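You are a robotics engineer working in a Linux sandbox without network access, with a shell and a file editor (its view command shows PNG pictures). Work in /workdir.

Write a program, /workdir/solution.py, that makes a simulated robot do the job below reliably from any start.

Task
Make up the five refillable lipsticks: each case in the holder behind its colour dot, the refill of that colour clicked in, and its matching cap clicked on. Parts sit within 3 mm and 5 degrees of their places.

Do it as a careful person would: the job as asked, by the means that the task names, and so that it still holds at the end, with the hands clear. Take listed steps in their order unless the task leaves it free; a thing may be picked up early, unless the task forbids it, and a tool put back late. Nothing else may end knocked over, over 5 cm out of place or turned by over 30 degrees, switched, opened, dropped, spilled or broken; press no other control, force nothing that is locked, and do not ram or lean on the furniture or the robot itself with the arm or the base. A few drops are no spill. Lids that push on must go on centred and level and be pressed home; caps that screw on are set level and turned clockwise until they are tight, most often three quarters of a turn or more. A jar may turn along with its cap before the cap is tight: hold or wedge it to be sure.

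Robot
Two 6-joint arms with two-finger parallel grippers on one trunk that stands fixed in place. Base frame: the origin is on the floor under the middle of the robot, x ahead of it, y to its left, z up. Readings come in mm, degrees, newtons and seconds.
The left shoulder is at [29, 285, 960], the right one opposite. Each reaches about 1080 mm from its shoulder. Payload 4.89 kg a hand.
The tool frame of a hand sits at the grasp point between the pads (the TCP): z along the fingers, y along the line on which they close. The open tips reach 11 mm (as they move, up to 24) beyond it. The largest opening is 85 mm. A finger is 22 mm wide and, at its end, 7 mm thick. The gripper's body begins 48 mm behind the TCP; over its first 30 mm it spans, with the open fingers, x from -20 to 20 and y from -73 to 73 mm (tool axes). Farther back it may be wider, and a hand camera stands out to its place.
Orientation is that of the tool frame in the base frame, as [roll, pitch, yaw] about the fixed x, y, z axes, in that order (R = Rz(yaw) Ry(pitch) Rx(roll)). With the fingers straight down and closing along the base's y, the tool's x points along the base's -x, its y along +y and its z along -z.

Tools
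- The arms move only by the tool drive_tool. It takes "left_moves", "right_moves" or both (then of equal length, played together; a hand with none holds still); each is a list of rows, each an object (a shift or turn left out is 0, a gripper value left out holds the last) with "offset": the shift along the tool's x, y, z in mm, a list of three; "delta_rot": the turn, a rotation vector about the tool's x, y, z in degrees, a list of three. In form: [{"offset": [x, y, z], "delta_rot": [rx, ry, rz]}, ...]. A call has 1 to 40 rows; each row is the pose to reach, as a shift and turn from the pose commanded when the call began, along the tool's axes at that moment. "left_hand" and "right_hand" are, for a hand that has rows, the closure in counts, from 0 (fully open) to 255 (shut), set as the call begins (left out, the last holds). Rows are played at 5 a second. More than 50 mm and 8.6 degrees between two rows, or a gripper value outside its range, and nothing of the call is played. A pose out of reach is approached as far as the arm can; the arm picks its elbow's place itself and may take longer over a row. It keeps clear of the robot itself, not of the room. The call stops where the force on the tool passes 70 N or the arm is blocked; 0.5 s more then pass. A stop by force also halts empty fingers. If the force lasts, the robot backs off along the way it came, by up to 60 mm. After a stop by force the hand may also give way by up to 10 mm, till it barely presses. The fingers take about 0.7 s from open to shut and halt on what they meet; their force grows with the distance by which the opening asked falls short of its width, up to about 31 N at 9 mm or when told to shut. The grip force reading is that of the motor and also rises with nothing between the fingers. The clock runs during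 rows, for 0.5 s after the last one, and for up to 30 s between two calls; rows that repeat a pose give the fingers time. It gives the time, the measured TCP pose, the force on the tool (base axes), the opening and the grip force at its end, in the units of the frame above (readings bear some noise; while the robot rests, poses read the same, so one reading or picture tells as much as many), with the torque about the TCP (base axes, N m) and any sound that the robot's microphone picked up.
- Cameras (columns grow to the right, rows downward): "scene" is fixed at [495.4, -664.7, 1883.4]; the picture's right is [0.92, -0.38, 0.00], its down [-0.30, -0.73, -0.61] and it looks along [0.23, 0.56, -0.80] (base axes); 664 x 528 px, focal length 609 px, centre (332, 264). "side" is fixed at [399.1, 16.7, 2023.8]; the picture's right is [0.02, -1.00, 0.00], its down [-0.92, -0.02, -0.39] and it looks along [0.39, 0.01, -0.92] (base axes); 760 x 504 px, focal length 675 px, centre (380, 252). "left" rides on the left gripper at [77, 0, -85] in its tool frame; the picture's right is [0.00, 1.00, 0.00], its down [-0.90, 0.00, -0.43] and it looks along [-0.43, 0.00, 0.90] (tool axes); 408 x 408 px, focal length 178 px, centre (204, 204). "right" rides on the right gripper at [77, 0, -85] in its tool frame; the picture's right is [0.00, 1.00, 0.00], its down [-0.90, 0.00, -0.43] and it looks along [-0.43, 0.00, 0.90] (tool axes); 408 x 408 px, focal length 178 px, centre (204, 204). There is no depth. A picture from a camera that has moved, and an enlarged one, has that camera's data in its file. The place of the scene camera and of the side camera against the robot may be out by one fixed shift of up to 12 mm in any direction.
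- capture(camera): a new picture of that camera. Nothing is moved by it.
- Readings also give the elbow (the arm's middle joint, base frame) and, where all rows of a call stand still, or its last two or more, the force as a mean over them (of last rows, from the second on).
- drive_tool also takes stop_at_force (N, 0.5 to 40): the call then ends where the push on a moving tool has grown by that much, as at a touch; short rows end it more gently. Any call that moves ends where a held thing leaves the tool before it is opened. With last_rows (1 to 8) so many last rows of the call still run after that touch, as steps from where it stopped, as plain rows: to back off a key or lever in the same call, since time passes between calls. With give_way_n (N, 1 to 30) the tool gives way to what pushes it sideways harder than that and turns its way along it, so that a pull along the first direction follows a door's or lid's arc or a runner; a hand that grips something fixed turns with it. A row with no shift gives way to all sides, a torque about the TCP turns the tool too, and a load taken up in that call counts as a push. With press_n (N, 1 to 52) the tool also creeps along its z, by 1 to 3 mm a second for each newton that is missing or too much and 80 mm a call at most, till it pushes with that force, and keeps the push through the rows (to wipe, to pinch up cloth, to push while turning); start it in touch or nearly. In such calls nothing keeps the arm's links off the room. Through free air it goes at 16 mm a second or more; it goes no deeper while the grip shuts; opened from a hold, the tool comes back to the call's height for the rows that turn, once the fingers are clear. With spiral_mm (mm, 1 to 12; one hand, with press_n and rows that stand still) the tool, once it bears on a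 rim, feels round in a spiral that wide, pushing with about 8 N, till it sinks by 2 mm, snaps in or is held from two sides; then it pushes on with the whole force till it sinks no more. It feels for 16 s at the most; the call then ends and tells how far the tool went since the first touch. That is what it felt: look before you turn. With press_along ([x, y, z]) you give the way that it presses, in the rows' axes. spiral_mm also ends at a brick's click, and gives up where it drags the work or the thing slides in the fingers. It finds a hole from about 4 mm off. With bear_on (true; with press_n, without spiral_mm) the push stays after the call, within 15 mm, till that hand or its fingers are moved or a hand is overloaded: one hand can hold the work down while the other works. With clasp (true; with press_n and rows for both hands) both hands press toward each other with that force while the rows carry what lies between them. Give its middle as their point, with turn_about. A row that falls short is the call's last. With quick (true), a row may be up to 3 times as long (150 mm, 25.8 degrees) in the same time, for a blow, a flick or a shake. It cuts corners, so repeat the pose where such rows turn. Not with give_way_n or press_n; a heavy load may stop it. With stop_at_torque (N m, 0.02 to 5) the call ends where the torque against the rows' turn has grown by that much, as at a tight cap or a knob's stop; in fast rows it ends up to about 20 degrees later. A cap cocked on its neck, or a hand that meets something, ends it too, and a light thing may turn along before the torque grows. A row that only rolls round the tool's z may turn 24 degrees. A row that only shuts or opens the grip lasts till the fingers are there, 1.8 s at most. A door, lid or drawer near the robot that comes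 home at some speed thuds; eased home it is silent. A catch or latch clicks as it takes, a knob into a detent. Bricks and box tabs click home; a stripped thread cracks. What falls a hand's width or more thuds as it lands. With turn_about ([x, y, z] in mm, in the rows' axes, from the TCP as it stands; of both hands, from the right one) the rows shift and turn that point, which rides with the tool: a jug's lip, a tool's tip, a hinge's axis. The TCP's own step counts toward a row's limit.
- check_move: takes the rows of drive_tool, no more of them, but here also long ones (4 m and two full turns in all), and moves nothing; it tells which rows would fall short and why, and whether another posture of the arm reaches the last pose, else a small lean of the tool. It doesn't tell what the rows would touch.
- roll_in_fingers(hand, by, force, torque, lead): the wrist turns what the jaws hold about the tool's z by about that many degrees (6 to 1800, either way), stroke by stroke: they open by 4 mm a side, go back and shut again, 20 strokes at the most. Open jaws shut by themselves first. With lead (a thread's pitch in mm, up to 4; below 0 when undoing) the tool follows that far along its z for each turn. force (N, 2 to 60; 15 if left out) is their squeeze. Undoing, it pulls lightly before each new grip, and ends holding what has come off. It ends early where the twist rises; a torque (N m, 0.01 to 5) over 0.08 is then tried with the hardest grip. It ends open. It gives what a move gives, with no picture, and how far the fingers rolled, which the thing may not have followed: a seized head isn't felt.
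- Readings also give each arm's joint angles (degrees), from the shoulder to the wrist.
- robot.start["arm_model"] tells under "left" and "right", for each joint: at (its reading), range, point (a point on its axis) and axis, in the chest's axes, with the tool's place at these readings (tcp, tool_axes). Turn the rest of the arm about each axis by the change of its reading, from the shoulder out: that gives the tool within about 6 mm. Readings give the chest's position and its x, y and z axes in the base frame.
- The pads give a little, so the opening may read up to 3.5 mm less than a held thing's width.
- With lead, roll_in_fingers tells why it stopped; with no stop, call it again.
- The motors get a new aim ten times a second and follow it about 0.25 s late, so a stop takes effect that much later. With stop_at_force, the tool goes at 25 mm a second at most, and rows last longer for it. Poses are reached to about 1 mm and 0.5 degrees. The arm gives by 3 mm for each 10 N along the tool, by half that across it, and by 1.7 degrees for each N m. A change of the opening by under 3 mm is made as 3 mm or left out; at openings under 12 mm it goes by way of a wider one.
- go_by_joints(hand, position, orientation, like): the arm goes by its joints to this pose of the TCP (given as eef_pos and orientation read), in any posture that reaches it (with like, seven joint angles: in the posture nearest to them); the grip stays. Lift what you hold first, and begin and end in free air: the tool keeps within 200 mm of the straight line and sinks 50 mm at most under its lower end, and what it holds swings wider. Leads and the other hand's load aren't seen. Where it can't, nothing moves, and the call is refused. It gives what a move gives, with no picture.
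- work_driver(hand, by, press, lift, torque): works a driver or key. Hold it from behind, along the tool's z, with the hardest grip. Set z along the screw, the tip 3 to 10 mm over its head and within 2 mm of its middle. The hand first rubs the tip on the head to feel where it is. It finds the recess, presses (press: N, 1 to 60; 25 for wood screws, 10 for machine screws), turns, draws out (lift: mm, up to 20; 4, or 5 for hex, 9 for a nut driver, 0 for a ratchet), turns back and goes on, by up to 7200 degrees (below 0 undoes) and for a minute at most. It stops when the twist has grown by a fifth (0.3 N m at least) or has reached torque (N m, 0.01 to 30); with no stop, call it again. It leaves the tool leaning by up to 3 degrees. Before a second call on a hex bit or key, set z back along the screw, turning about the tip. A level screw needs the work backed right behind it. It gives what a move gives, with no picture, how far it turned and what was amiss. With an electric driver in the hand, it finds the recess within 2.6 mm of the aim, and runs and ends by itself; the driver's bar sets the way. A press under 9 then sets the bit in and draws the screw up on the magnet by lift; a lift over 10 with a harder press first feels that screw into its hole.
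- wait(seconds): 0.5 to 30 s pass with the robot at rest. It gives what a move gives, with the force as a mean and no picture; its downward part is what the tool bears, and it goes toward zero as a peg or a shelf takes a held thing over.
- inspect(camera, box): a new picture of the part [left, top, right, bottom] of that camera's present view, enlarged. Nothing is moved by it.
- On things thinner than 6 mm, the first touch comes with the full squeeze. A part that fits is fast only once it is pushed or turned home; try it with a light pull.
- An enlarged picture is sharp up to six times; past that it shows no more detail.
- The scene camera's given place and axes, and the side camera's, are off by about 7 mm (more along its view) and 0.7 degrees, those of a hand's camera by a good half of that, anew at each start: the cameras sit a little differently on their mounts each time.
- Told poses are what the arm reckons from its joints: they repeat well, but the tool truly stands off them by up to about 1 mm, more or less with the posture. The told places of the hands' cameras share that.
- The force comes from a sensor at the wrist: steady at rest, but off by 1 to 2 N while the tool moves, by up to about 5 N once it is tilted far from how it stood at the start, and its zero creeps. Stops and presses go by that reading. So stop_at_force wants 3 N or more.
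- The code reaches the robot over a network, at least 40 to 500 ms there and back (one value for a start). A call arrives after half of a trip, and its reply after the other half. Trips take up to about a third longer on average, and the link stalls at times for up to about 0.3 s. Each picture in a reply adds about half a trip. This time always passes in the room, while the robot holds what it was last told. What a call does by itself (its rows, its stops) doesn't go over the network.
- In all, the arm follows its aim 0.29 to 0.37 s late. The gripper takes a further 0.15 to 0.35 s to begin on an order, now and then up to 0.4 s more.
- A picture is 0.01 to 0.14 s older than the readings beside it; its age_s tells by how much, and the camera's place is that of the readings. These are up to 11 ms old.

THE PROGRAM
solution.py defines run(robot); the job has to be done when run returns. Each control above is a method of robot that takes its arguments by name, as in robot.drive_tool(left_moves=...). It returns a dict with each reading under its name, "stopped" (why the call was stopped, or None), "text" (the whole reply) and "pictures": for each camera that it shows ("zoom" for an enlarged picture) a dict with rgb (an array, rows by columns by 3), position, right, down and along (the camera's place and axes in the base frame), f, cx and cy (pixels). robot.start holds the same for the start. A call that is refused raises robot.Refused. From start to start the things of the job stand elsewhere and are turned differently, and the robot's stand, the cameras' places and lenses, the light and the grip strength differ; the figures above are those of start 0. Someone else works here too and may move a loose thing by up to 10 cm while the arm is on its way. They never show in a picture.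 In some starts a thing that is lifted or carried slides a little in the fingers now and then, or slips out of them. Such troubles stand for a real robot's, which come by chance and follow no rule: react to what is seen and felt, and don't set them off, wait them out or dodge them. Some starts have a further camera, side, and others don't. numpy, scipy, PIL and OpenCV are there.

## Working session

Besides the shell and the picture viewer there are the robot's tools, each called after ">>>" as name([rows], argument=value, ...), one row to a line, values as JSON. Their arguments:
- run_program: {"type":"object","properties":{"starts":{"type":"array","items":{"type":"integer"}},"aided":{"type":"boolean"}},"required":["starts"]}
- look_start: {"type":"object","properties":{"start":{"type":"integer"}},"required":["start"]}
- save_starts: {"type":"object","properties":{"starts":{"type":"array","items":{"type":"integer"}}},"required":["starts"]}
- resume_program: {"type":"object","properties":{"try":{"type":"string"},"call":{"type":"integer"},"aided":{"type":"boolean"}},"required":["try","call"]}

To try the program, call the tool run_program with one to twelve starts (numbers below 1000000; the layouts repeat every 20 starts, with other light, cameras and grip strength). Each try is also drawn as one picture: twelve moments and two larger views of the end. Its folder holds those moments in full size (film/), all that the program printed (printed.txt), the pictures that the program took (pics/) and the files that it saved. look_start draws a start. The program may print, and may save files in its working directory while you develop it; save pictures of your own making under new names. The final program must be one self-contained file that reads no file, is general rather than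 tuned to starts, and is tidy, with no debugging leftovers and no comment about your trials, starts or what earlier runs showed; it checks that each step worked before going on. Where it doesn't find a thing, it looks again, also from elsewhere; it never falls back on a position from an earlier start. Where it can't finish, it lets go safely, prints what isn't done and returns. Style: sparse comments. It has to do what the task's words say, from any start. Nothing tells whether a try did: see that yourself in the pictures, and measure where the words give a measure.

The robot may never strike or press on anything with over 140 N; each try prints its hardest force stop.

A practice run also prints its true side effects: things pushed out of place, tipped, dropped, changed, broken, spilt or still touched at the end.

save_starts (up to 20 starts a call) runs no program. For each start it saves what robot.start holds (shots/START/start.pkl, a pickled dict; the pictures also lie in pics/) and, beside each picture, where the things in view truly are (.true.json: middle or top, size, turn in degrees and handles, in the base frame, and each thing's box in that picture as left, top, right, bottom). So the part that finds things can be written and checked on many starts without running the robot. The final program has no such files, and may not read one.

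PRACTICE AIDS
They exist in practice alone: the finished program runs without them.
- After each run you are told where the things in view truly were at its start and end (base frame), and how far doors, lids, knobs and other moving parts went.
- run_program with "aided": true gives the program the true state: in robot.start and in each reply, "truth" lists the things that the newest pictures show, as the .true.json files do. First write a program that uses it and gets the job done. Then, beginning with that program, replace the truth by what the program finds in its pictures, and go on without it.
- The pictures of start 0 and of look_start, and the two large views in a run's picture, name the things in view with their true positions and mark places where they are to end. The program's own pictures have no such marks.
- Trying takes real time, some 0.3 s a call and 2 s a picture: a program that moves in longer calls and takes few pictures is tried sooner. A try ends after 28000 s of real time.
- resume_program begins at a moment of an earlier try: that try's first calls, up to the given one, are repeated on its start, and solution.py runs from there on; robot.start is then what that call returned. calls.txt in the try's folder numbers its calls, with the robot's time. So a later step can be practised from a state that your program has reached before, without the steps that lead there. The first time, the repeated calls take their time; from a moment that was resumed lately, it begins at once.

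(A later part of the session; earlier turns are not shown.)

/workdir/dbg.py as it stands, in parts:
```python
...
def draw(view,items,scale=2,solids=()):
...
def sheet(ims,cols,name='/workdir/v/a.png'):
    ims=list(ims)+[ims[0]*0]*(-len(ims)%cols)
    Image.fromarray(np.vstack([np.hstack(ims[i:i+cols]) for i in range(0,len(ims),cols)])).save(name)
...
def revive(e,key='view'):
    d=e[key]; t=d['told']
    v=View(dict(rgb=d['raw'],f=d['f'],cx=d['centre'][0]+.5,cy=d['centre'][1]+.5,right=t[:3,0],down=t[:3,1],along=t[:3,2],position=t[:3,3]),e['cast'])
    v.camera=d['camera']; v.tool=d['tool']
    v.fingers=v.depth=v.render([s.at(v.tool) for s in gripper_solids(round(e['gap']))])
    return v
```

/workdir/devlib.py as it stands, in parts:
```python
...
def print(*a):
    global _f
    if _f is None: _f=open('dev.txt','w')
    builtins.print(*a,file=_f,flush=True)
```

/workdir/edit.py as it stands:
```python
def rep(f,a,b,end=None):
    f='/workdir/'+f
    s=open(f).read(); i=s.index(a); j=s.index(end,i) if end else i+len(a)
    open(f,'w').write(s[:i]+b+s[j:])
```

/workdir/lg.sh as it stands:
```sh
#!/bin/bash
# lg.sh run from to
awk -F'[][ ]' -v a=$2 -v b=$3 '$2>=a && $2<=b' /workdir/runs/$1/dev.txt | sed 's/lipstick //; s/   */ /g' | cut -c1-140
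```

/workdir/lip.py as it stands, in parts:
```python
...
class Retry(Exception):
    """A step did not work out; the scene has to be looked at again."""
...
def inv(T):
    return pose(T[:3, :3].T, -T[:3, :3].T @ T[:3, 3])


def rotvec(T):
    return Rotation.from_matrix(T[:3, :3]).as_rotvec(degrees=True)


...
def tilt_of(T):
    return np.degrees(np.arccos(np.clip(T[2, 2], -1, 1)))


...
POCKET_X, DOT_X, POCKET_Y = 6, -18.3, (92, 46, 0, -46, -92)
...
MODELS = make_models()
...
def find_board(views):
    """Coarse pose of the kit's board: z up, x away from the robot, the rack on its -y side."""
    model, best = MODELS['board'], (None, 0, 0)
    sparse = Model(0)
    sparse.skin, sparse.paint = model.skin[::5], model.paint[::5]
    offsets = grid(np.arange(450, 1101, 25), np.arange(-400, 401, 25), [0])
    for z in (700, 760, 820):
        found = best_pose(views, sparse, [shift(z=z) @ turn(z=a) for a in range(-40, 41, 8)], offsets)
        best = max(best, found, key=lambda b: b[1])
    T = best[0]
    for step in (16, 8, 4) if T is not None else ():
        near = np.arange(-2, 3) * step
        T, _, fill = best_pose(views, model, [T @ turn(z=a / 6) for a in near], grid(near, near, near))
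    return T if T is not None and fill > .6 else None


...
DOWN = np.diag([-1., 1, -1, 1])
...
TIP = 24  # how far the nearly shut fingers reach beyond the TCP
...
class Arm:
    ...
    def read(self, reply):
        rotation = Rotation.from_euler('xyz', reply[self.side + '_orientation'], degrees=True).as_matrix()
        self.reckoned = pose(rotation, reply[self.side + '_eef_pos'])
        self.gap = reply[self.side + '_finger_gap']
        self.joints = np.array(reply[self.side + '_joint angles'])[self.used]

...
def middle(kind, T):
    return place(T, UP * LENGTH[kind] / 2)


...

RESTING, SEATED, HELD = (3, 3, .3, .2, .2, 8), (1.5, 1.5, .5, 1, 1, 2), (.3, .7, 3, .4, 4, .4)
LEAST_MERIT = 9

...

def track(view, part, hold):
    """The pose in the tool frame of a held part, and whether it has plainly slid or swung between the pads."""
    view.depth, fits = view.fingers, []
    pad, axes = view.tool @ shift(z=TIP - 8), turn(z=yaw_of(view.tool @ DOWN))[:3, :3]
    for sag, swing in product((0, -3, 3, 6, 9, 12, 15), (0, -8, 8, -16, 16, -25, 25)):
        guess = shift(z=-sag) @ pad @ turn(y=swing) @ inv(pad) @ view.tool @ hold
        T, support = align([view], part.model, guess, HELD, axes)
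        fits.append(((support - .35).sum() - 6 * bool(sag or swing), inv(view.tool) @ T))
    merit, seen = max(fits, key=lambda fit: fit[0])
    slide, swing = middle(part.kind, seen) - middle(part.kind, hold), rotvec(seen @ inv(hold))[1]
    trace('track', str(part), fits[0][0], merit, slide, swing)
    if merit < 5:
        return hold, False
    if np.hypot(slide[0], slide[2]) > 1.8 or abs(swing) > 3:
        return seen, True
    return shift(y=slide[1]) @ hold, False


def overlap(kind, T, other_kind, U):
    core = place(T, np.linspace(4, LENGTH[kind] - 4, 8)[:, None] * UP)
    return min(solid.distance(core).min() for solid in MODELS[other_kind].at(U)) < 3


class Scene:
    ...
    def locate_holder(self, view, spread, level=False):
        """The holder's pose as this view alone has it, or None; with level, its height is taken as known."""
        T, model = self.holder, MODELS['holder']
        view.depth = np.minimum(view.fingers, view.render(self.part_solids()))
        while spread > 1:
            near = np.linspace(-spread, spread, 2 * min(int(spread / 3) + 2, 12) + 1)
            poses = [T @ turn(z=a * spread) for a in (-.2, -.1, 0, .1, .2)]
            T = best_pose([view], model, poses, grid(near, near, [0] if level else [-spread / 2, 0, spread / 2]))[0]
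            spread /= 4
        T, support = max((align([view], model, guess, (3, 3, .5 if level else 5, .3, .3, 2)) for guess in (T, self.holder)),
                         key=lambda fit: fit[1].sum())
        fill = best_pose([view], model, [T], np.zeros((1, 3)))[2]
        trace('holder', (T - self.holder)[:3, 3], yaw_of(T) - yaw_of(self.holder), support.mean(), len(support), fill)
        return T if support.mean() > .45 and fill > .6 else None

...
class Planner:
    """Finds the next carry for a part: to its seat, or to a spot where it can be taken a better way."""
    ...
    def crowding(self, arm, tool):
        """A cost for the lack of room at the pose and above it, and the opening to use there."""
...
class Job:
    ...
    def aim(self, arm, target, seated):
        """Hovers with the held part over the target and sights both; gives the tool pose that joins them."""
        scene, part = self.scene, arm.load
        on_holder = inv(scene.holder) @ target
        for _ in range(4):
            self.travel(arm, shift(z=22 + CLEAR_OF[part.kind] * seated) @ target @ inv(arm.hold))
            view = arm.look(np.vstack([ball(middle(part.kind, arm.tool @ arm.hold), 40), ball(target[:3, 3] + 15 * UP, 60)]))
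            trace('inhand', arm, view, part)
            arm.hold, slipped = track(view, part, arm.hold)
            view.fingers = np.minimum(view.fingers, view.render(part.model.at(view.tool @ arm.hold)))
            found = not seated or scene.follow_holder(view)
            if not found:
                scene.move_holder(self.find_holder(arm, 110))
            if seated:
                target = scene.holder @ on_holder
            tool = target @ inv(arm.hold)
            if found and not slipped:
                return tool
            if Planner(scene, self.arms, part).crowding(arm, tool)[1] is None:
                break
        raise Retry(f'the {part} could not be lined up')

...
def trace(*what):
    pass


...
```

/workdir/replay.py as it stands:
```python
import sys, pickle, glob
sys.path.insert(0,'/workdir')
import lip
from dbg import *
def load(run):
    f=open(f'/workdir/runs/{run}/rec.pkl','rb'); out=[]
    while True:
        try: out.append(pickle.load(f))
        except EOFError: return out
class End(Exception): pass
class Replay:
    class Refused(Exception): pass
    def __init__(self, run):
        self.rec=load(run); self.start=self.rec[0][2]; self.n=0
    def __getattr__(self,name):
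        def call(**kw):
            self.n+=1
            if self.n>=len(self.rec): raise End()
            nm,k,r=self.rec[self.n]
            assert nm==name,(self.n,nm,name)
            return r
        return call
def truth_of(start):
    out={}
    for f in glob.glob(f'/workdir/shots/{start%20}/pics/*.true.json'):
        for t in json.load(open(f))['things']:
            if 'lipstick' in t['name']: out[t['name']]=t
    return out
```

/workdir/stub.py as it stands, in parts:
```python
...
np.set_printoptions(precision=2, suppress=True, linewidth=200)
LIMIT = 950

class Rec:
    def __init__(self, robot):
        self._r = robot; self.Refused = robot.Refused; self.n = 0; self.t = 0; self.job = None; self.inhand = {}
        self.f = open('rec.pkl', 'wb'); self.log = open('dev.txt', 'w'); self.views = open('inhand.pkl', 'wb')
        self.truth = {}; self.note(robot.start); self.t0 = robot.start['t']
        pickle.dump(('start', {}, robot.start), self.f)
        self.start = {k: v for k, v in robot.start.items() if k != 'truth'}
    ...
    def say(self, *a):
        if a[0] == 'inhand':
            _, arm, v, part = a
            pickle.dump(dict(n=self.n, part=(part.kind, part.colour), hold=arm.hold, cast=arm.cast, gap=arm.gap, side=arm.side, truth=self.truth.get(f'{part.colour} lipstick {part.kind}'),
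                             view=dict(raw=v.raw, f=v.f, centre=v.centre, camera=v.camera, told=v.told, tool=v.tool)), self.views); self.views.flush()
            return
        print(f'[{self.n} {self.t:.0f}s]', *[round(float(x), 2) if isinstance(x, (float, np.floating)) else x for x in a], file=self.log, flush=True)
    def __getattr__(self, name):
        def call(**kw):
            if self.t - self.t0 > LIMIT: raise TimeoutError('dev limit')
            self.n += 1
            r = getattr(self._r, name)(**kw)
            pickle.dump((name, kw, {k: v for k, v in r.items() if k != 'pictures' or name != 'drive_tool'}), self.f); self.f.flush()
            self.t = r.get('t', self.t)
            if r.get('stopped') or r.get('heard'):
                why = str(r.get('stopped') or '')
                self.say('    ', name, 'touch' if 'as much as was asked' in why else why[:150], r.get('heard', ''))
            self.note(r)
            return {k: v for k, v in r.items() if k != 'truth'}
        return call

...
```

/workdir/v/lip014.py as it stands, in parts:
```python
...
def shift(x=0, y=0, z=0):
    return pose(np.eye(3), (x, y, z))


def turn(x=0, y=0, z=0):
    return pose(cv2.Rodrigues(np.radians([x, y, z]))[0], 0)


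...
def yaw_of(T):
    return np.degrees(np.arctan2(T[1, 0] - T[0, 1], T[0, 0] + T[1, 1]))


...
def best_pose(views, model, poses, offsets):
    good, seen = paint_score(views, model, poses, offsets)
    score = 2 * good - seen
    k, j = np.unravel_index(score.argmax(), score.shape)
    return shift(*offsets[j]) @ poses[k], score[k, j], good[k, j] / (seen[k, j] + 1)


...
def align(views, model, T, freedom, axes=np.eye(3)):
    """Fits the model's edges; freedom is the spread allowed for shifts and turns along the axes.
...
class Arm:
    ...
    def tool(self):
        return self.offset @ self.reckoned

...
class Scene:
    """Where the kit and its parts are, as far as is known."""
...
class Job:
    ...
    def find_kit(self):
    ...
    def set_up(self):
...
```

```bash
cd /workdir && cat > t10.py <<'EOF'
from replay import *
R=Replay('014_start13'); job=lip.Job(R); job.find_kit(); print(job.scene.board[:3,3])
views=[]
ol=lip.Scene.locate_holder
def lh(self,view,spread,level=False):
    views.append((view,self.holder.copy())); return ol(self,view,spread,level)
lip.Scene.locate_holder=lh
job.set_up()
ims=[]
for v,h in views[:8]:
    T=job.scene.holder; out=[]
    for dy in (-92,-46,0,46,92):
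        U,s=align([v],MODELS['holder'],T@shift(y=dy),(3,3,5,.3,.3,2)); b=best_pose([v],MODELS['holder'],[U],np.zeros((1,3)))
        out.append('%4.0f %.2f %4.0f %.2f |'%((s-.35).sum(),s.mean(),b[1],b[2]))
    print(*out)
sheet([draw(v,[],1) for v,h in views[:3]],3)
EOF
python3 t10.py
```

```text
[767.  46. 760.]
  68 0.46  409 0.64 |  137 0.57  881 0.78 |  237 0.72 1103 0.84 |  377 0.94 1448 0.95 |  240 0.73  860 0.77 |
  93 0.57  564 0.86 |  151 0.63  822 0.89 |  226 0.71 1063 0.91 |  361 0.92 1237 0.97 |  246 0.80  955 0.94 |
 114 0.69  647 0.82 |  166 0.72 1047 0.88 |  227 0.75 1427 0.90 |  311 0.89 1810 1.00 |  218 0.82 1430 1.00 |
 111 0.71  703 0.89 |  156 0.72 1094 0.93 |  225 0.77 1455 0.94 |  308 0.89 1874 1.00 |  218 0.83 1480 1.00 |
 120 0.78  749 0.97 |  181 0.81 1135 0.98 |  248 0.84 1495 0.98 |  344 0.92 1836 1.00 |  244 0.84 1454 1.00 |
 112 0.69  767 0.87 |  175 0.74 1166 0.91 |  220 0.75 1567 0.93 |  291 0.87 1763 1.00 |  204 0.81 1422 1.00 |
 108 0.65  677 0.82 |  164 0.69 1080 0.87 |  219 0.72 1469 0.89 |  325 0.90 1915 1.00 |  235 0.84 1543 1.00 |
 121 0.72  686 0.83 |  180 0.76 1089 0.87 |  227 0.76 1486 0.90 |  300 0.88 1774 1.00 |  209 0.82 1439 1.00 |
```

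```bash
cd /workdir && cat >> dbg.py <<'EOF'
def inhand(run):
    f=open(f'/workdir/runs/{run}/inhand.pkl','rb'); out=[]
    while True:
        try: out.append(pickle.load(f))
        except EOFError: return out
EOF
cat > t3.py <<'EOF'
from dbg import *
ims=[]
for run,n in ((4,140),(5,266),(8,268)):
    e=[e for e in inhand(f'014_start{run}') if e['n']==n][0]
    v=revive(e); kind=e['part'][0]
    T,s=align([v],MODELS[kind],v.tool@e['hold'],(.3,.7,3,.4,.5,.4),turn(z=yaw_of(v.tool@DOWN))[:3,:3]); print((s-.35).sum(),s.mean(),(T-v.tool@e['hold'])[:3,3])
    ims+= [draw(v,[(MODELS[kind],T)],1)]
sheet(ims,3)
EOF
python3 t3.py
```

```text
5.63489518210538 0.40869682481359765 [ 0.1  -0.44  0.48]
6.70727236282739 0.42621900412303854 [ 0.11  0.8  -2.53]
5.754979567878957 0.4310560502518163 [-0.07  0.08  0.73]
```

View /workdir/v/a.png

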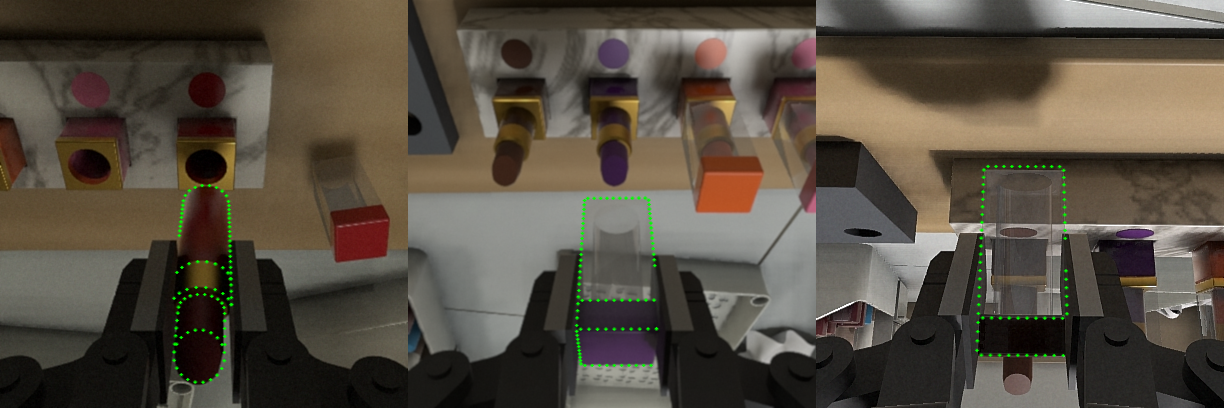

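```bash
cd /workdir && python3 - <<'EOF'
from edit import rep
f='src/e_scene.py'
rep(f,"RESTING, SEATED, HELD = ","RESTING, SEATED = (3, 3, .3, .2, .2, 8), (1.5, 1.5, .5, 1, 1, 2)\n","LEAST_MERIT")
rep(f,"def track(view","""def track(view, part, hold):
    \"\"\"The pose in the tool frame of a held part; only plain evidence counts as a slide or a swing between the pads.\"\"\"
    view.depth, fits = view.fingers, []
    pad, axes = view.tool @ shift(z=TIP - 8), turn(z=yaw_of(view.tool @ DOWN))[:3, :3]
    for sag, swing in product((0, -3, 3, 6, 9, 12, 15), (0, -5, 5, -12, 12, -20, 20)):
        guess = shift(z=-sag) @ pad @ turn(y=swing) @ inv(pad) @ view.tool @ hold
        T, support = align([view], part.model, guess, (.3, .7, 3, .4, 4 if swing else .5, .4), axes)
        fits.append(((support - .35).sum() - 3 * bool(sag) - 12 * bool(swing), inv(view.tool) @ T))
    merit, seen = max(fits, key=lambda fit: fit[0])
    slide, swing = middle(part.kind, seen) - middle(part.kind, hold), rotvec(seen @ inv(hold))[1]
    trace('track', str(part), fits[0][0], merit, slide, swing)
    if merit < 2:
        return hold
    if abs(swing) > 3:
        return seen
    return shift(*(slide if np.hypot(slide[0], slide[2]) > 1.5 else slide * [0, 1, 0])) @ hold


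""","def overlap(")
rep(f,"        T, support = max((align([view], model, guess","""        guesses = [self.holder] + [T @ shift(y=y) for y in ([0] if level else POCKET_Y)]
        T, support = max((align([view], model, guess, (3, 3, .5 if level else 5, .3, .3, 2)) for guess in guesses),
                         key=lambda fit: (fit[1] - .35).sum())
""","        fill = best_pose")
f='src/g_job.py'
rep(f,"            arm.hold, slipped = track(view, part, arm.hold)\n","            before, arm.hold = arm.hold, track(view, part, arm.hold)\n")
rep(f,"            if found and not slipped:","""            slid, swung = np.linalg.norm((arm.hold - before)[[0, 2], 3]) > 1, tilt_of(inv(before) @ arm.hold) > 1
            if (slid or swung) and Planner(scene, self.arms, part).crowding(arm, tool)[1] is None:
                break
            if found and not swung:
                return tool
""","        raise Retry(f'the {part} could not be lined up')")
s=open('stub.py').read()
s=s.replace("LIMIT = 950","LIMIT = 950\nDROPS = 0  # per kind")
s=s.replace("""            self.n += 1
            r = getattr(self._r, name)(**kw)
""","""            self.n += 1
            r = self.drop(kw) if name == 'drive_tool' and DROPS else None
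            r = r or getattr(self._r, name)(**kw)
""")
s=s.replace("    def __getattr__","""    def drop(self, kw):
        arm = next((a for a in self.job.arms if a.load), None)
        rows = arm and kw.get(arm.side + '_moves')
        if not rows or len(kw) > 1 or np.linalg.norm(rows[-1]['offset'][:2]) < 60 or str(arm.load) not in self.victims: return None
        self.victims.remove(str(arm.load))
        M = [lip.shift(*q['offset']) @ lip.turn(*q['delta_rot']) for q in rows]
        j = min(int(self.rng.integers(1, len(rows) + 2)), len(rows)); key = arm.side + '_moves'
        self._r.drive_tool(**{key: rows[:j]})
        rest = [lip.inv(M[j - 1]) @ T for T in (M + M[-1:] * 3)[j:j + 3]]
        self._r.drive_tool(**{key: [dict(offset=T[:3, 3].tolist(), delta_rot=lip.rotvec(T).tolist()) for T in rest], arm.side + '_hand': int(3 * (85 - arm.gap - 8))})
        self._r.wait(seconds=1)
        r = dict(self._r.drive_tool(**{key: [dict(offset=[0, 0, 0], delta_rot=[0, 0, 0])], arm.side + '_hand': 255})); r['stopped'] = 'injected drop'
        self.extra += 3; self.say('DROP', str(arm.load), j, len(rows), 'calls', self.n + self.extra)
        return r
    def __getattr__""")
s=s.replace("        self.truth = {}; self.note","""        self.rng = np.random.default_rng(int(robot.start['pictures']['scene']['rgb'].sum())); self.extra = 0
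        self.victims = [f'{c} {k}' for k in lip.KINDS for c in self.rng.permutation(list(lip.PALETTE))[:DROPS]]
        self.truth = {}; self.note""")
open('stub.py','w').write(s)
EOF
python3 build.py && cat > t11.py <<'EOF'
from dbg import *
import lip,sys
class P:
    def __init__(s,k): s.kind=k; s.model=MODELS[k]
log=[]; lip.trace=lambda *a: log.append(a)
for run in sys.argv[1:]:
    for e in inhand(f'014_start{run}'):
        v=revive(e); k=e['part'][0]; h=track(v,P(k),e['hold']); l=log[-1]
        d=middle(k,h)-middle(k,e['hold'])
        if np.hypot(d[0],d[2])>.1 or l[3]<8: print(run,e['n'],k,'%.0f %.0f'%l[2:4],l[4],round(l[5],1),'true dz',round(e['truth']['centre'][2]-middle(k,v.tool@e['hold'])[2],1))
EOF
(python3 t11.py 2 3 4 5 6 7 > v/o1 & python3 t11.py 8 9 11 14 15 >v/o2; wait; cat v/o1 v/o2)
```

```text
2 135 refill 6 6 [-0.31 -0.9  -0.87] -0.6 true dz 1.9
3 253 cap 27 27 [ 1.16 -0.26  3.06] -0.4 true dz -2.5
3 284 cap 21 21 [ 1.57 -0.17  1.67] -0.1 true dz -1.4
4 140 refill 6 6 [-0.11 -0.74 -0.47] -0.1 true dz -0.8
4 179 refill 7 7 [-0.08 -0.59 -0.36] -0.2 true dz -0.2
5 123 case 35 35 [-0.33  0.89  3.13] -0.4 true dz -0.9
5 266 cap 7 7 [0.75 0.91 2.42] 0.1 true dz -0.8
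5 268 cap -1 -1 [0.   0.01 0.01] 0.0 true dz 3.5
6 266 cap 8 8 [-1.09 -0.46 -0.38] -0.1 true dz -0.4
7 83 case 40 40 [ 0.42 -0.66  2.26] 0.0 true dz -0.8
7 114 case 35 35 [ 0.93 -0.72  2.96] -0.1 true dz -1.3
11 55 case 41 41 [-0.27  0.8   2.46] -0.2 true dz -0.8
11 242 cap 15 15 [-0.62 -0.1  -2.23] 0.2 true dz 3.0
11 271 cap 1 4 [-1.35  0.93 -0.24] -2.4 true dz 2.0
14 255 cap 22 22 [0.16 0.78 2.02] -0.6 true dz -0.4
15 111 case 37 37 [-0.23  1.03  2.99] -0.3 true dz -1.0
```

```bash
cd /workdir && sed 's/^LIMIT = 950/LIMIT = 1400/; s/^DROPS = 0/DROPS = 2/' stub.py > solution.py && cp lip.py v/lip015.py
```

```text
(no output)
```

>>> run_program(starts=[1,12,13,16,18,19], aided=true)

```text
start 1: the program ran to its end; ended at 877 s after 393 calls; force stops 0; side effects: none; picture: runs/015_start1/film.png
truly, at the start (base frame, mm): red lipstick case middle [717.0, 307.0, 786.0], turned -102.0 degrees; pink lipstick case middle [717.0, 199.0, 786.0], turned -95.0 degrees; orange lipstick case middle [717.0, 415.0, 786.0], turned -88.0 degrees; purple lipstick case middle [717.0, 253.0, 786.0], turned -81.0 degrees; brown lipstick case middle [717.0, 361.0, 786.0], turned -74.0 degrees; red lipstick refill middle [735.0, -273.0, 801.0], turned -90.0 degrees; pink lipstick refill middle [779.0, -129.0, 801.0], turned -90.0 degrees; orange lipstick refill middle [779.0, -321.0, 801.0], turned -90.0 degrees; purple lipstick refill middle [779.0, -225.0, 801.0], turned -90.0 degrees; brown lipstick refill middle [735.0, -177.0, 801.0], turned -90.0 degrees; red lipstick cap middle [797.0, 199.0, 794.0], turned -80.0 degrees; pink lipstick cap middle [797.0, 361.0, 794.0], turned -86.0 degrees; orange lipstick cap middle [797.0, 253.0, 794.0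], turned -92.0 degrees; purple lipstick cap middle [797.0, 415.0, 794.0], turned -98.0 degrees; brown lipstick cap middle [797.0, 307.0, 794.0], turned -104.0 degrees; eye pencil middle [919.0, -318.0, 835.0], turned -89.0 degrees
truly, at the end (base frame, mm): red lipstick case middle [765.0, 134.0, 798.0], turned -86.0 degrees; pink lipstick case middle [769.0, 88.0, 798.0], turned -86.0 degrees; orange lipstick case middle [772.0, 42.0, 798.0], turned -86.0 degrees; purple lipstick case middle [775.0, -3.0, 798.0], turned -86.0 degrees; brown lipstick case middle [778.0, -49.0, 798.0], turned -86.0 degrees; red lipstick refill middle [765.0, 134.0, 826.0], turned -86.0 degrees; pink lipstick refill middle [769.0, 88.0, 826.0], turned -86.0 degrees; orange lipstick refill middle [772.0, 42.0, 826.0], turned -86.0 degrees; purple lipstick refill middle [775.0, -3.0, 826.0], turned -89.0 degrees; brown lipstick refill middle [778.0, -49.0, 826.0], turned -67.0 degrees; red lipstick cap middle [749.0, 179.0, 780.0], turned -91.0 degrees; pink lipstick cap middle [769.0, 88.0, 841.0], turned -86.0 degrees; orange lipstick cap middle [772.0, 42.0, 841.0], turned -86.0 degrees; purple lipstick cap middle [775.0, -3.0, 841.0], turned -86.0 degrees; brown lipstick cap middle [778.0, -49.0, 841.0], turned -86.0 degrees; clear plastic bag middle [556.0, 752.0, 773.0]
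Trouble: the red case left the fingers
Trouble: the orange case left the fingers
Trouble: the purple refill left the fingers
Trouble: injected drop
Trouble: the red cap left the fingers
Trouble: the purple cap left the fingers
Trouble: no way was found to take the remaining parts
Trouble: no way was found to take the remaining parts
Not done: the red cap is not fitted

start 12: the program ran to its end; ended at 971 s after 407 calls; force stops 0; side effects: none; picture: runs/015_start12/film.png
truly, at the start (base frame, mm): red lipstick case middle [667.0, 257.0, 786.0], turned -102.0 degrees; pink lipstick case middle [661.0, 161.0, 786.0], turned 114.0 degrees; orange lipstick case middle [679.0, 383.0, 786.0], turned -62.0 degrees; purple lipstick case middle [667.0, 203.0, 786.0], turned -81.0 degrees; brown lipstick case middle [667.0, 311.0, 786.0], turned -74.0 degrees; red lipstick refill middle [685.0, -323.0, 801.0], turned -90.0 degrees; pink lipstick refill middle [729.0, -179.0, 801.0], turned -90.0 degrees; orange lipstick refill middle [729.0, -371.0, 801.0], turned -90.0 degrees; purple lipstick refill middle [729.0, -275.0, 801.0], turned -90.0 degrees; brown lipstick refill middle [685.0, -227.0, 801.0], turned -90.0 degrees; red lipstick cap middle [747.0, 149.0, 794.0], turned -80.0 degrees; pink lipstick cap middle [747.0, 311.0, 794.0], turned -86.0 degrees; orange lipstick cap middle [745.0, 216.0, 780.0], turned -132.0 degrees; purple lipstick cap middle [747.0, 365.0, 794.0], turned -98.0 degrees; brown lipstick cap middle [747.0, 257.0, 794.0], turned -104.0 degrees; lipstick kit board middle [707.0, -10.0, 773.0], turned -90.0 degrees
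truly, at the end (base frame, mm): red lipstick case middle [713.0, 82.0, 798.0], turned -90.0 degrees; pink lipstick case middle [713.0, 36.0, 798.0], turned 180.0 degrees; orange lipstick case middle [713.0, -10.0, 798.0], turned -90.0 degrees; purple lipstick case middle [713.0, -56.0, 798.0], turned -90.0 degrees; brown lipstick case middle [578.0, 44.0, 777.0], turned 100.0 degrees; red lipstick refill middle [713.0, 82.0, 826.0], turned -91.0 degrees; pink lipstick refill middle [713.0, 36.0, 826.0], turned -90.0 degrees; orange lipstick refill middle [713.0, -10.0, 826.0], turned -72.0 degrees; purple lipstick refill middle [713.0, -56.0, 826.0], turned -92.0 degrees; brown lipstick refill middle [685.0, -227.0, 801.0], turned -90.0 degrees; red lipstick cap middle [713.0, 82.0, 841.0], turned -90.0 degrees; pink lipstick cap middle [713.0, 36.0, 841.0], turned -90.0 degrees; orange lipstick cap middle [713.0, -10.0, 841.0], turned 180.0 degrees; purple lipstick cap middle [713.0, -56.0, 841.0], turned -105.0 degrees; brown lipstick cap middle [747.0, 257.0, 794.0], turned -104.0 degrees; clear plastic bag middle [506.0, 702.0, 773.0]
Trouble: the red case left the fingers
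Trouble: the brown case left the fingers
Trouble: the orange refill left the fingers
Trouble: the purple refill left the fingers
Trouble: the purple cap left the fingers
Trouble: the orange cap left the fingers
Not done: the brown case is not fitted; the brown refill is not fitted; the brown cap is not fitted

start 13: the program ran to its end; ended at 955 s after 492 calls; force stops 0; side effects: lip refill red on the floor; picture: runs/015_start13/film.png
truly, at the start (base frame, mm): red lipstick case middle [717.0, 307.0, 786.0], turned -102.0 degrees; pink lipstick case middle [717.0, 199.0, 786.0], turned -95.0 degrees; orange lipstick case middle [717.0, 415.0, 786.0], turned -88.0 degrees; purple lipstick case middle [717.0, 253.0, 786.0], turned -81.0 degrees; brown lipstick case middle [717.0, 361.0, 786.0], turned -74.0 degrees; red lipstick refill middle [735.0, -273.0, 801.0], turned -90.0 degrees; pink lipstick refill middle [779.0, -129.0, 801.0], turned -90.0 degrees; orange lipstick refill middle [779.0, -321.0, 801.0], turned -90.0 degrees; purple lipstick refill middle [779.0, -225.0, 801.0], turned -90.0 degrees; brown lipstick refill middle [735.0, -177.0, 801.0], turned -90.0 degrees; red lipstick cap middle [782.0, 200.0, 780.0], turned -168.0 degrees; pink lipstick cap middle [797.0, 361.0, 794.0], turned -86.0 degrees; orange lipstick cap middle [781.0, 255.0, 780.0], turned -144.0 degrees; purple lipstick cap middle [797.0, 415.0, 794.0], turned -98.0 degrees; brown lipstick cap middle [797.0, 307.0, 794.0], turned -104.0 degrees; lipstick kit board middle [757.0, 40.0, 773.0], turned -90.0 degrees
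truly, at the end (base frame, mm): red lipstick case middle [762.0, 131.0, 798.0], turned -90.0 degrees; pink lipstick case middle [762.0, 85.0, 798.0], turned 180.0 degrees; orange lipstick case middle [762.0, 38.0, 798.0], turned -90.0 degrees; purple lipstick case middle [761.0, -8.0, 798.0], turned -91.0 degrees; brown lipstick case middle [761.0, -54.0, 798.0], turned 180.0 degrees; red lipstick refill middle [425.0, 288.0, 8.0], turned -40.0 degrees; pink lipstick refill middle [762.0, 85.0, 826.0], turned -90.0 degrees; orange lipstick refill middle [762.0, 38.0, 826.0], turned -90.0 degrees; purple lipstick refill middle [761.0, -8.0, 826.0], turned 170.0 degrees; brown lipstick refill middle [761.0, -54.0, 826.0], turned -90.0 degrees; red lipstick cap middle [782.0, 200.0, 780.0], turned -134.0 degrees; pink lipstick cap middle [762.0, 85.0, 841.0], turned -91.0 degrees; orange lipstick cap middle [762.0, 38.0, 841.0], turned 90.0 degrees; purple lipstick cap middle [761.0, -8.0, 841.0], turned -90.0 degrees; brown lipstick cap middle [761.0, -54.0, 841.0], turned -90.0 degrees; clear plastic bag middle [556.0, 752.0, 773.0]
Trouble: the pink case left the fingers
Trouble: the brown case left the fingers
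Trouble: the red refill left the fingers
Trouble: the purple refill left the fingers
Trouble: the orange cap left the fingers
Not done: the red refill is not fitted; the red cap is not fitted

start 16: the program ran to its end; ended at 978 s after 447 calls; force stops 0; side effects: none; picture: runs/015_start16/film.png
truly, at the start (base frame, mm): red lipstick case middle [817.0, 207.0, 786.0], turned -102.0 degrees; pink lipstick case middle [817.0, 99.0, 786.0], turned -95.0 degrees; orange lipstick case middle [817.0, 315.0, 786.0], turned -88.0 degrees; purple lipstick case middle [817.0, 153.0, 786.0], turned -81.0 degrees; brown lipstick case middle [817.0, 261.0, 786.0], turned -74.0 degrees; red lipstick refill middle [835.0, -373.0, 801.0], turned -90.0 degrees; pink lipstick refill middle [879.0, -229.0, 801.0], turned -90.0 degrees; orange lipstick refill middle [879.0, -421.0, 801.0], turned -90.0 degrees; purple lipstick refill middle [879.0, -325.0, 801.0], turned -90.0 degrees; brown lipstick refill middle [835.0, -277.0, 801.0], turned -90.0 degrees; red lipstick cap middle [897.0, 99.0, 794.0], turned -80.0 degrees; pink lipstick cap middle [897.0, 261.0, 794.0], turned -86.0 degrees; orange lipstick cap middle [897.0, 153.0, 794.0], turned -92.0 degrees; purple lipstick cap middle [880.0, 301.0, 780.0], turned -135.0 degrees; brown lipstick cap middle [897.0, 207.0, 794.0], turned -104.0 degrees
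truly, at the end (base frame, mm): red lipstick case middle [863.0, 32.0, 798.0], turned -90.0 degrees; pink lipstick case middle [862.0, -15.0, 798.0], turned -90.0 degrees; orange lipstick case middle [863.0, -61.0, 798.0], turned -90.0 degrees; purple lipstick case middle [858.0, -106.0, 804.0], turned -90.0 degrees; brown lipstick case middle [862.0, -152.0, 798.0], turned -90.0 degrees; red lipstick refill middle [863.0, 32.0, 826.0], turned -90.0 degrees; pink lipstick refill middle [881.0, 6.0, 804.0], turned -92.0 degrees; orange lipstick refill middle [863.0, -61.0, 826.0], turned -90.0 degrees; purple lipstick refill middle [879.0, -325.0, 801.0], turned -90.0 degrees; brown lipstick refill middle [862.0, -152.0, 826.0], turned -168.0 degrees; red lipstick cap middle [863.0, 32.0, 841.0], turned -101.0 degrees; pink lipstick cap middle [897.0, 261.0, 794.0], turned -86.0 degrees; orange lipstick cap middle [863.0, -61.0, 841.0], turned -90.0 degrees; purple lipstick cap middle [880.0, 301.0, 780.0], turned -74.0 degrees; brown lipstick cap middle [862.0, -152.0, 841.0], turned -91.0 degrees; clear plastic bag middle [656.0, 652.0, 773.0]
Trouble: the orange case left the fingers
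Trouble: the purple case left the fingers
Trouble: the orange case left the fingers
Trouble: the pink refill left the fingers
Trouble: injected drop
Trouble: no way was found to take the remaining parts
Trouble: no way was found to take the remaining parts
Trouble: the red cap left the fingers
Trouble: the brown cap left the fingers
Not done: the purple case is not fitted; the pink refill is not fitted; the purple refill is not fitted; the pink cap is not fitted; the purple cap is not fitted

start 18: the program ran to its end; ended at 1143 s after 591 calls; force stops 0; side effects: none; picture: runs/015_start18/film.png
truly, at the start (base frame, mm): red lipstick case middle [717.0, 307.0, 786.0], turned -102.0 degrees; pink lipstick case middle [717.0, 199.0, 786.0], turned -95.0 degrees; orange lipstick case middle [717.0, 415.0, 786.0], turned -88.0 degrees; purple lipstick case middle [717.0, 253.0, 786.0], turned -81.0 degrees; brown lipstick case middle [717.0, 361.0, 786.0], turned -74.0 degrees; red lipstick refill middle [735.0, -273.0, 801.0], turned -90.0 degrees; pink lipstick refill middle [779.0, -129.0, 801.0], turned -90.0 degrees; orange lipstick refill middle [779.0, -321.0, 801.0], turned -90.0 degrees; purple lipstick refill middle [779.0, -225.0, 801.0], turned -90.0 degrees; brown lipstick refill middle [735.0, -177.0, 801.0], turned -90.0 degrees; red lipstick cap middle [797.0, 199.0, 794.0], turned -80.0 degrees; pink lipstick cap middle [797.0, 361.0, 794.0], turned -86.0 degrees; orange lipstick cap middle [797.0, 253.0, 794.0], turned -92.0 degrees; purple lipstick cap middle [797.0, 415.0, 794.0], turned -98.0 degrees; brown lipstick cap middle [809.0, 293.0, 780.0], turned -159.0 degrees; side hook middle [924.0, 275.0, 815.0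], turned 108.0 degrees
truly, at the end (base frame, mm): red lipstick case middle [762.0, 131.0, 798.0], turned -91.0 degrees; pink lipstick case middle [762.0, 85.0, 798.0], turned -91.0 degrees; orange lipstick case middle [695.0, 117.0, 780.0], turned 103.0 degrees; purple lipstick case middle [760.0, -7.0, 798.0], turned -90.0 degrees; brown lipstick case middle [759.0, -53.0, 798.0], turned -91.0 degrees; red lipstick refill middle [762.0, 131.0, 826.0], turned -90.0 degrees; pink lipstick refill middle [762.0, 85.0, 826.0], turned -88.0 degrees; orange lipstick refill middle [779.0, -321.0, 801.0], turned -90.0 degrees; purple lipstick refill middle [760.0, -7.0, 826.0], turned -90.0 degrees; brown lipstick refill middle [751.0, -85.0, 800.0], turned -104.0 degrees; red lipstick cap middle [762.0, 131.0, 841.0], turned -90.0 degrees; pink lipstick cap middle [762.0, 85.0, 841.0], turned -91.0 degrees; orange lipstick cap middle [797.0, 253.0, 794.0], turned -92.0 degrees; purple lipstick cap middle [760.0, -7.0, 841.0], turned -91.0 degrees; brown lipstick cap middle [809.0, 293.0, 780.0], turned -142.0 degrees; clear plastic bag middle [556.0, 752.0, 773.0]
Trouble: the pink case left the fingers
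Trouble: the orange case left the fingers
Trouble: the pink case is no longer where it was
Trouble: the pink refill left the fingers
Trouble: the brown refill left the fingers
Trouble: the brown refill is no longer where it was
Trouble: the brown refill is no longer where it was
Trouble: the brown refill is no longer where it was
Trouble: the brown refill is no longer where it was
Trouble: the brown refill is no longer where it was
Trouble: the brown refill is no longer where it was
Trouble: the brown refill is no longer where it was
Trouble: the red cap left the fingers
Not done: the orange case is not fitted; the orange refill is not fitted; the brown refill is not fitted; the orange cap is not fitted; the brown cap is not fitted

start 19: the program ran to its end; ended at 808 s after 434 calls; force stops 0; side effects: none; picture: runs/015_start19/film.png
truly, at the start (base frame, mm): red lipstick case middle [667.0, 357.0, 786.0], turned -102.0 degrees; pink lipstick case middle [664.0, 260.0, 786.0], turned 103.0 degrees; orange lipstick case middle [667.0, 465.0, 786.0], turned -88.0 degrees; purple lipstick case middle [667.0, 303.0, 786.0], turned -81.0 degrees; brown lipstick case middle [658.0, 409.0, 786.0], turned 125.0 degrees; red lipstick refill middle [685.0, -223.0, 801.0], turned -90.0 degrees; pink lipstick refill middle [729.0, -79.0, 801.0], turned -90.0 degrees; orange lipstick refill middle [729.0, -271.0, 801.0], turned -90.0 degrees; purple lipstick refill middle [729.0, -175.0, 801.0], turned -90.0 degrees; brown lipstick refill middle [685.0, -127.0, 801.0], turned -90.0 degrees; red lipstick cap middle [747.0, 249.0, 794.0], turned -80.0 degrees; pink lipstick cap middle [737.0, 403.0, 780.0], turned -156.0 degrees; orange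 lipstick cap middle [747.0, 303.0, 794.0], turned -92.0 degrees; purple lipstick cap middle [728.0, 481.0, 780.0], turned 67.0 degrees; brown lipstick cap middle [747.0, 357.0, 794.0], turned -104.0 degrees; lipstick kit board middle [707.0, 90.0, 773.0], turned -90.0 degrees
truly, at the end (base frame, mm): red lipstick case middle [712.0, 182.0, 798.0], turned -91.0 degrees; pink lipstick case middle [713.0, 136.0, 798.0], turned -180.0 degrees; orange lipstick case middle [713.0, 89.0, 798.0], turned -90.0 degrees; purple lipstick case middle [713.0, 44.0, 798.0], turned 179.0 degrees; brown lipstick case middle [713.0, -3.0, 798.0], turned 90.0 degrees; red lipstick refill middle [712.0, 182.0, 826.0], turned -90.0 degrees; pink lipstick refill middle [713.0, 136.0, 826.0], turned -89.0 degrees; orange lipstick refill middle [713.0, 89.0, 826.0], turned -83.0 degrees; purple lipstick refill middle [713.0, 44.0, 826.0], turned -76.0 degrees; brown lipstick refill middle [713.0, -3.0, 826.0], turned -90.0 degrees; red lipstick cap middle [712.0, 182.0, 841.0], turned -90.0 degrees; pink lipstick cap middle [713.0, 136.0, 841.0], turned 0.0 degrees; orange lipstick cap middle [713.0, 89.0, 841.0], turned -90.0 degrees; purple lipstick cap middle [713.0, 44.0, 841.0], turned 0.0 degrees; brown lipstick cap middle [713.0, -3.0, 841.0], turned 180.0 degrees
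Trouble: the red case is no longer where it was
Trouble: the pink case left the fingers
Trouble: the purple case left the fingers
Trouble: the orange refill left the fingers
Trouble: the purple refill left the fingers
Trouble: the orange cap left the fingers
Trouble: the purple cap left the fingers
All five lipsticks are made up.
```

```bash
cd /workdir; cat > drops.py <<'EOF'
import sys,re,pickle
from replay import load
for run in sys.argv[1:]:
    rec=load(run); L=open(f'runs/{run}/dev.txt').read().splitlines()
    for l in L:
        m=re.match(r'\[(\d+) .*DROP (\w+) (\w+) (\d+) (\d+) calls (\d+)',l)
        if not m: continue
        n=int(m[1]); name=f'{m[2]} lipstick {m[3]}'; t=None; h=None
        for k in range(n,min(n+8,len(rec))):
            for q in rec[k][2].get('truth') or []:
                if q['name']==name: t=q
        for k in range(0,n+8):
            for q in rec[k][2].get('truth') or []:
                if q['name']=='lipstick holder': h=q['centre']
        nx=next((x for x in L if int(re.match(r'\[(\d+)',x)[1])>n and f'found {m[2]} {m[3]}' in x),'')
        print(run[4:],n,m[6],m[2],m[3],f'{m[4]}/{m[5]}','rel holder',t and [int(t['centre'][0]-h[0]),int(t['centre'][1]-h[1]),int(t['centre'][2])],t and t.get('tilt'),'|',re.sub(r'found \w+ \w+','',nx))
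EOF
python3 drops.py 015_start{1,12,13,16,18,19}
```

```text
start1 53 56 red case 11/13 rel holder [6, 92, 798] 0 | [60 129s]  [762.8 132.7 798.4] 0 -0.64 0.03
start1 90 96 orange case 7/19 rel holder [-26, 243, 786] 0 | [97 212s]  [730.  283.8 786.8] 0 -1.58 1.01
start1 189 198 purple refill 2/11 rel holder [20, -231, 819] 0 | [202 455s]  [ 777.4 -190.3  820.5] 0 -0.95 2.77
start1 223 235 brown refill 4/6 rel holder [-51, -111, 777] 90 | [238 539s]  [715.5 -69.6 778. ] 90 -1.53 0.98
start1 272 287 red cap 4/8 rel holder [-17, 137, 780] 90 | [282 644s]  [750.7 180.  780.8] 90 -1.41 1.68
start1 317 335 purple cap 3/22 rel holder [32, 374, 794] 0 | [327 750s]  [798.4 416.8 794.6] 0 -0.8 2.19
start12 54 57 red case 10/13 rel holder [6, 92, 798] 0 | [61 142s]  [712.3  82.3 797.3] 0 -0.43 -0.61
start12 119 125 brown case 14/20 rel holder [-2, -26, 823] 52 | [223 538s]  [578.3  43.9 776.5] 0 0.16 -0.25
start12 212 221 orange refill 16/19 rel holder [7, 0, 827] 0 | [223 538s]  [713.3 -10.2 825.9] 0 -0.86 1.75
start12 241 253 purple refill 9/9 rel holder [6, -46, 827] 0 | [252 612s]  [712.9 -55.8 827.5] 0 -0.41 2.79
start12 297 312 purple cap 22/23 rel holder [6, -46, 842] 0 | [308 755s]  [712.7 -56.1 840.5] 0 -1.09 2.55
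start12 329 347 orange cap 2/17 rel holder [40, 225, 780] 90 | [342 842s]  [747.4 216.3 779.5] 90 -1.5 1.07
start13 67 70 pink case 5/11 rel holder [-228, 181, 771] 90 | [112 205s]  [527.1 221.1 771.3] 90 -1.02 1.28
start13 148 154 brown case 5/20 rel holder [-37, 263, 780] 90 | [155 293s]  [717.5 303.3 780.9] 90 -1.78 1.0
start13 215 224 red refill 11/20 rel holder [-330, 249, 8] 90 | 
start13 312 324 purple refill 2/11 rel holder [14, -204, 795] 90 | [325 626s]  [ 768.4 -164.2  795.4] 90 -1.02 2.77
start13 431 446 orange cap 25/28 rel holder [-196, 97, 771] 90 | [443 890s]  [557.5 136.6 771.9] 90 -0.61 1.23
start16 82 85 orange case 13/19 rel holder [-118, 94, 771] 90 | [90 183s]  [737.3  32.7 770.2] 90 -1.38 1.83
start16 97 103 purple case 15/15 rel holder [2, -46, 804] 45 | [212 447s]  [ 846.6 -107.1  796.8] 0 1.31 0.07
start16 247 256 pink refill 9/11 rel holder [25, 66, 804] 90 | [258 541s]  [880.2   4.7 803. ] 90 -1.14 1.28
start16 279 291 brown refill 4/6 rel holder [-75, -92, 777] 90 | [294 615s]  [ 780.5 -152.3  775.9] 90 -1.27 0.82
start16 345 360 red cap 8/8 rel holder [6, 92, 842] 0 | [357 816s]  [862.1  30.9 839.7] 0 -0.95 1.42
start18 67 70 pink case 11/11 rel holder [9, 47, 808] 17 | [80 145s]  [760.9  86.6 812.3] 180 0.46 0.38
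start18 87 93 orange case 13/21 rel holder [-4, 87, 832] 0 | [186 361s]  [694.6 116.9 780.4] 90 -1.47 1.69
start18 217 226 pink refill 11/11 rel holder [6, 46, 827] 0 | [229 449s]  [760.4  84.6 827.8] 0 -1.18 1.87
start18 260 272 brown refill 3/6 rel holder [-4, -124, 801] 30 | [293 580s]  [751.6 -80.1 801.2] 0 0.36 0.0
start18 518 533 red cap 1/8 rel holder [42, 159, 794] 0 | [528 1044s]  [796.3 197.8 794.4] 0 -1.56 2.12
start19 76 79 pink case 4/17 rel holder [-35, 151, 786] 0 | [83 147s]  [671.5 241.7 786.2] 0 -1.28 0.91
start19 118 124 purple case 2/15 rel holder [-33, 191, 780] 90 | [125 226s]  [673.3 282.  780.7] 90 -1.28 2.13
start19 215 224 orange refill 19/19 rel holder [6, 0, 827] 0 | [227 430s]  [712.1  90.6 828. ] 0 -1.58 1.86
start19 244 256 purple refill 11/11 rel holder [6, -46, 827] 0 | [256 489s]  [712.8  44.6 826.4] 0 -1.21 3.14
start19 302 317 orange cap 3/16 rel holder [40, 214, 794] 0 | [312 595s]  [747.  304.8 794.6] 0 -1.19 1.06
start19 373 391 purple cap 17/30 rel holder [20, 210, 780] 90 | [384 746s]  [726.5 301.  780.1] 90 -1.78 3.09
```

```bash
cd /workdir && grep -n "orange case left" runs/015_start16/dev.txt; ./lg.sh 015_start16 213 226; echo; grep -E "MOVED lipstick holder" runs/015_start1/dev.txt; grep -E "SLIP" runs/015_start*/dev.txt | sed 's/lipstick //; s/   */ /g; s/runs.015_start//; s/.dev.txt//' | awk '{print}' | cut -c1-100 | head -50
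```

```text
51:[75 147s] MOVE orange case left lean 10 10 yaw 2 0 to [861. -61. 780.] 0
57:[82 168s] PRINT Trouble: the orange case left the fingers
106:[182 382s] MOVE orange case left lean 45 45 yaw -174 0 to [793. -31. 768.] 0
118:[205 436s] PRINT Trouble: the orange case left the fingers
[214 452s] refind orange case 55.3 [-0.02 -0.11 -0.19] [-0.05 -0.11 0.77]
[217 461s] gripped orange case 22.9 [-0.05 -0.08 0.08]
[220 464s] track orange case 38.92 38.92 [-0.48 -0.82 0. ] -0.43
[220 464s] holder [-0.03 -0.02 0.02] -0.03 0.56 194 0.96
[222 470s] lowered case -0.3 [0.32 0.24]
[224 473s] opened [ 0. -0.1 0. ]
[226 474s] holder [-0.16 -0.12 0.13] 0.0 0.65 222 0.96
[226 474s] refind orange case 38.2 [ 0.52 -0.22 -0.22] [-0.25 -0.08 -0.23]
[226 474s] MOVE red refill right lean 10 10 yaw 1 1 to [861. 31. 792.] 0

[228 522s]       TRUE MOVED lipstick holder [10.  2.  0.] [766.0, 42.0, 782.0] -86.0 0
1:[53 118s] TRUE SLIP red case [-0.2 -0.3 38.7] tilt 0 off 0 [762.0, 132.0, 798.0]
1:[90 201s] TRUE SLIP orange case [ 9.7 70.2 64.8] tilt 0 off 0 [730.0, 283.0, 786.0]
1:[189 430s] TRUE SLIP purple refill [ -3.1 -47.1 47.3] tilt 0 off 0 [776.0, -191.0, 819.0]
1:[223 510s] TRUE SLIP brown refill [ 2.7 -3.6 22.7] tilt 10 off 10 [760.0, -57.0, 847.0]
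1:[224 512s] TRUE SLIP brown refill [-19.7 -1. -7.6] tilt 57 off 57 [711.0, -51.0, 812.0]
1:[225 514s] TRUE SLIP brown refill [ 1.1 -18.9 28.9] tilt 83 off 83 [715.0, -69.0, 781.0]
1:[272 630s] TRUE SLIP red cap [ 12. 47.5 128.6] tilt 90 off 90 [749.0, 179.0, 780.0]
1:[317 734s] TRUE SLIP purple cap [ 0.7 30.4 126. ] tilt 0 off 0 [798.0, 416.0, 794.0]
12:[54 130s] TRUE SLIP red case [-0.1 -0.8 37.6] tilt 0 off 0 [712.0, 82.0, 798.0]
12:[119 284s] TRUE SLIP brown case [ 8.8 65.4 27.7] tilt 52 off 52 [704.0, -36.0, 823.0]
12:[198 479s] TRUE SLIP pink refill [ 0.4 0.3 -2.7] tilt 2 off 2 [712.0, 36.0, 872.0]
12:[212 520s] TRUE SLIP orange refill [-0.5 -0.8 43.8] tilt 0 off 0 [713.0, -10.0, 827.0]
12:[241 594s] TRUE SLIP purple refill [ 1. -0.4 43.5] tilt 0 off 0 [712.0, -56.0, 827.0]
12:[297 734s] TRUE SLIP purple cap [ 1.9 -0.7 65.1] tilt 0 off 0 [712.0, -56.0, 842.0]
12:[329 817s] TRUE SLIP orange cap [-12.2 -4.8 72.7] tilt 90 off 0 [746.0, 215.0, 780.0]
13:[67 122s] TRUE SLIP pink case [232.8 135.8 79.1] tilt 90 off 90 [528.0, 221.0, 771.0]
13:[148 284s] TRUE SLIP brown case [-1.2 89.4 71.6] tilt 90 off 90 [718.0, 302.0, 780.0]
13:[215 420s] TRUE SLIP red refill [328.3 250. 875.5] tilt 90 off 90 [425.0, 288.0, 8.0]
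13:[312 606s] TRUE SLIP purple refill [ 6.5 -22.2 64.2] tilt 90 off 90 [769.0, -165.0, 795.0]
13:[431 873s] TRUE SLIP orange cap [145. 98.6 -15.2] tilt 90 off 78 [559.0, 136.0, 771.0]
13:[452 912s] TRUE SLIP orange cap [ 0.1 0.1 -0.5] tilt 4 off 4 [693.0, 69.0, 817.0]
16:[82 168s] TRUE SLIP orange case [135.9 94.8 56.5] tilt 90 off 90 [738.0, 34.0, 771.0]
16:[97 208s] TRUE SLIP purple case [14.5 0.7 25.5] tilt 45 off 45 [858.0, -106.0, 804.0]
16:[205 436s] TRUE SLIP orange case [51.7 22.4 49.5] tilt 0 off 0 [794.0, -32.0, 786.0]
16:[247 526s] TRUE SLIP pink refill [-11.4 16.2 68.1] tilt 90 off 90 [881.0, 6.0, 804.0]
16:[279 593s] TRUE SLIP brown refill [ 3.7 -6.4 20.5] tilt 16 off 16 [859.0, -159.0, 849.0]
16:[280 595s] TRUE SLIP brown refill [-10.9 0.8 -1.9] tilt 34 off 34 [802.0, -157.0, 808.0]
16:[345 793s] TRUE SLIP red cap [-1.4 -0.4 65.8] tilt 0 off 0 [862.0, 32.0, 842.0]
16:[387 883s] TRUE SLIP brown cap [-10.2 58.9 123.2] tilt 0 off 0 [875.0, 148.0, 794.0]
18:[67 123s] TRUE SLIP pink case [-2.9 1.5 26.5] tilt 17 off 17 [765.0, 87.0, 808.0]
18:[87 167s] TRUE SLIP orange case [ 6.9 58.4 40. ] tilt 0 off 0 [752.0, 127.0, 832.0]
18:[217 432s] TRUE SLIP pink refill [ 0.6 -0.5 43. ] tilt 0 off 0 [761.0, 85.0, 827.0]
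18:[260 516s] TRUE SLIP brown refill [ 11.8 -32. 68.5] tilt 30 off 30 [751.0, -85.0, 801.0]
18:[518 1033s] TRUE SLIP red cap [-0.8 -0.9 85.6] tilt 0 off 0 [797.0, 198.0, 794.0]
19:[76 137s] TRUE SLIP pink case [27.3 7.8 64.8] tilt 0 off 0 [671.0, 241.0, 786.0]
19:[118 217s] TRUE SLIP purple case [ 0.1 34.7 70.8] tilt 90 off 90 [673.0, 281.0, 780.0]
19:[215 413s] TRUE SLIP orange refill [ 1. 0.6 42.4] tilt 0 off 0 [712.0, 90.0, 827.0]
19:[244 473s] TRUE SLIP purple refill [ 0.3 -0.4 42.2] tilt 0 off 0 [712.0, 44.0, 827.0]
19:[302 583s] TRUE SLIP orange cap [ -2.5 26.6 126.2] tilt 0 off 0 [746.0, 304.0, 794.0]
19:[373 734s] TRUE SLIP purple cap [46.8 57.1 99.4] tilt 90 off 58 [726.0, 300.0, 780.0]
```

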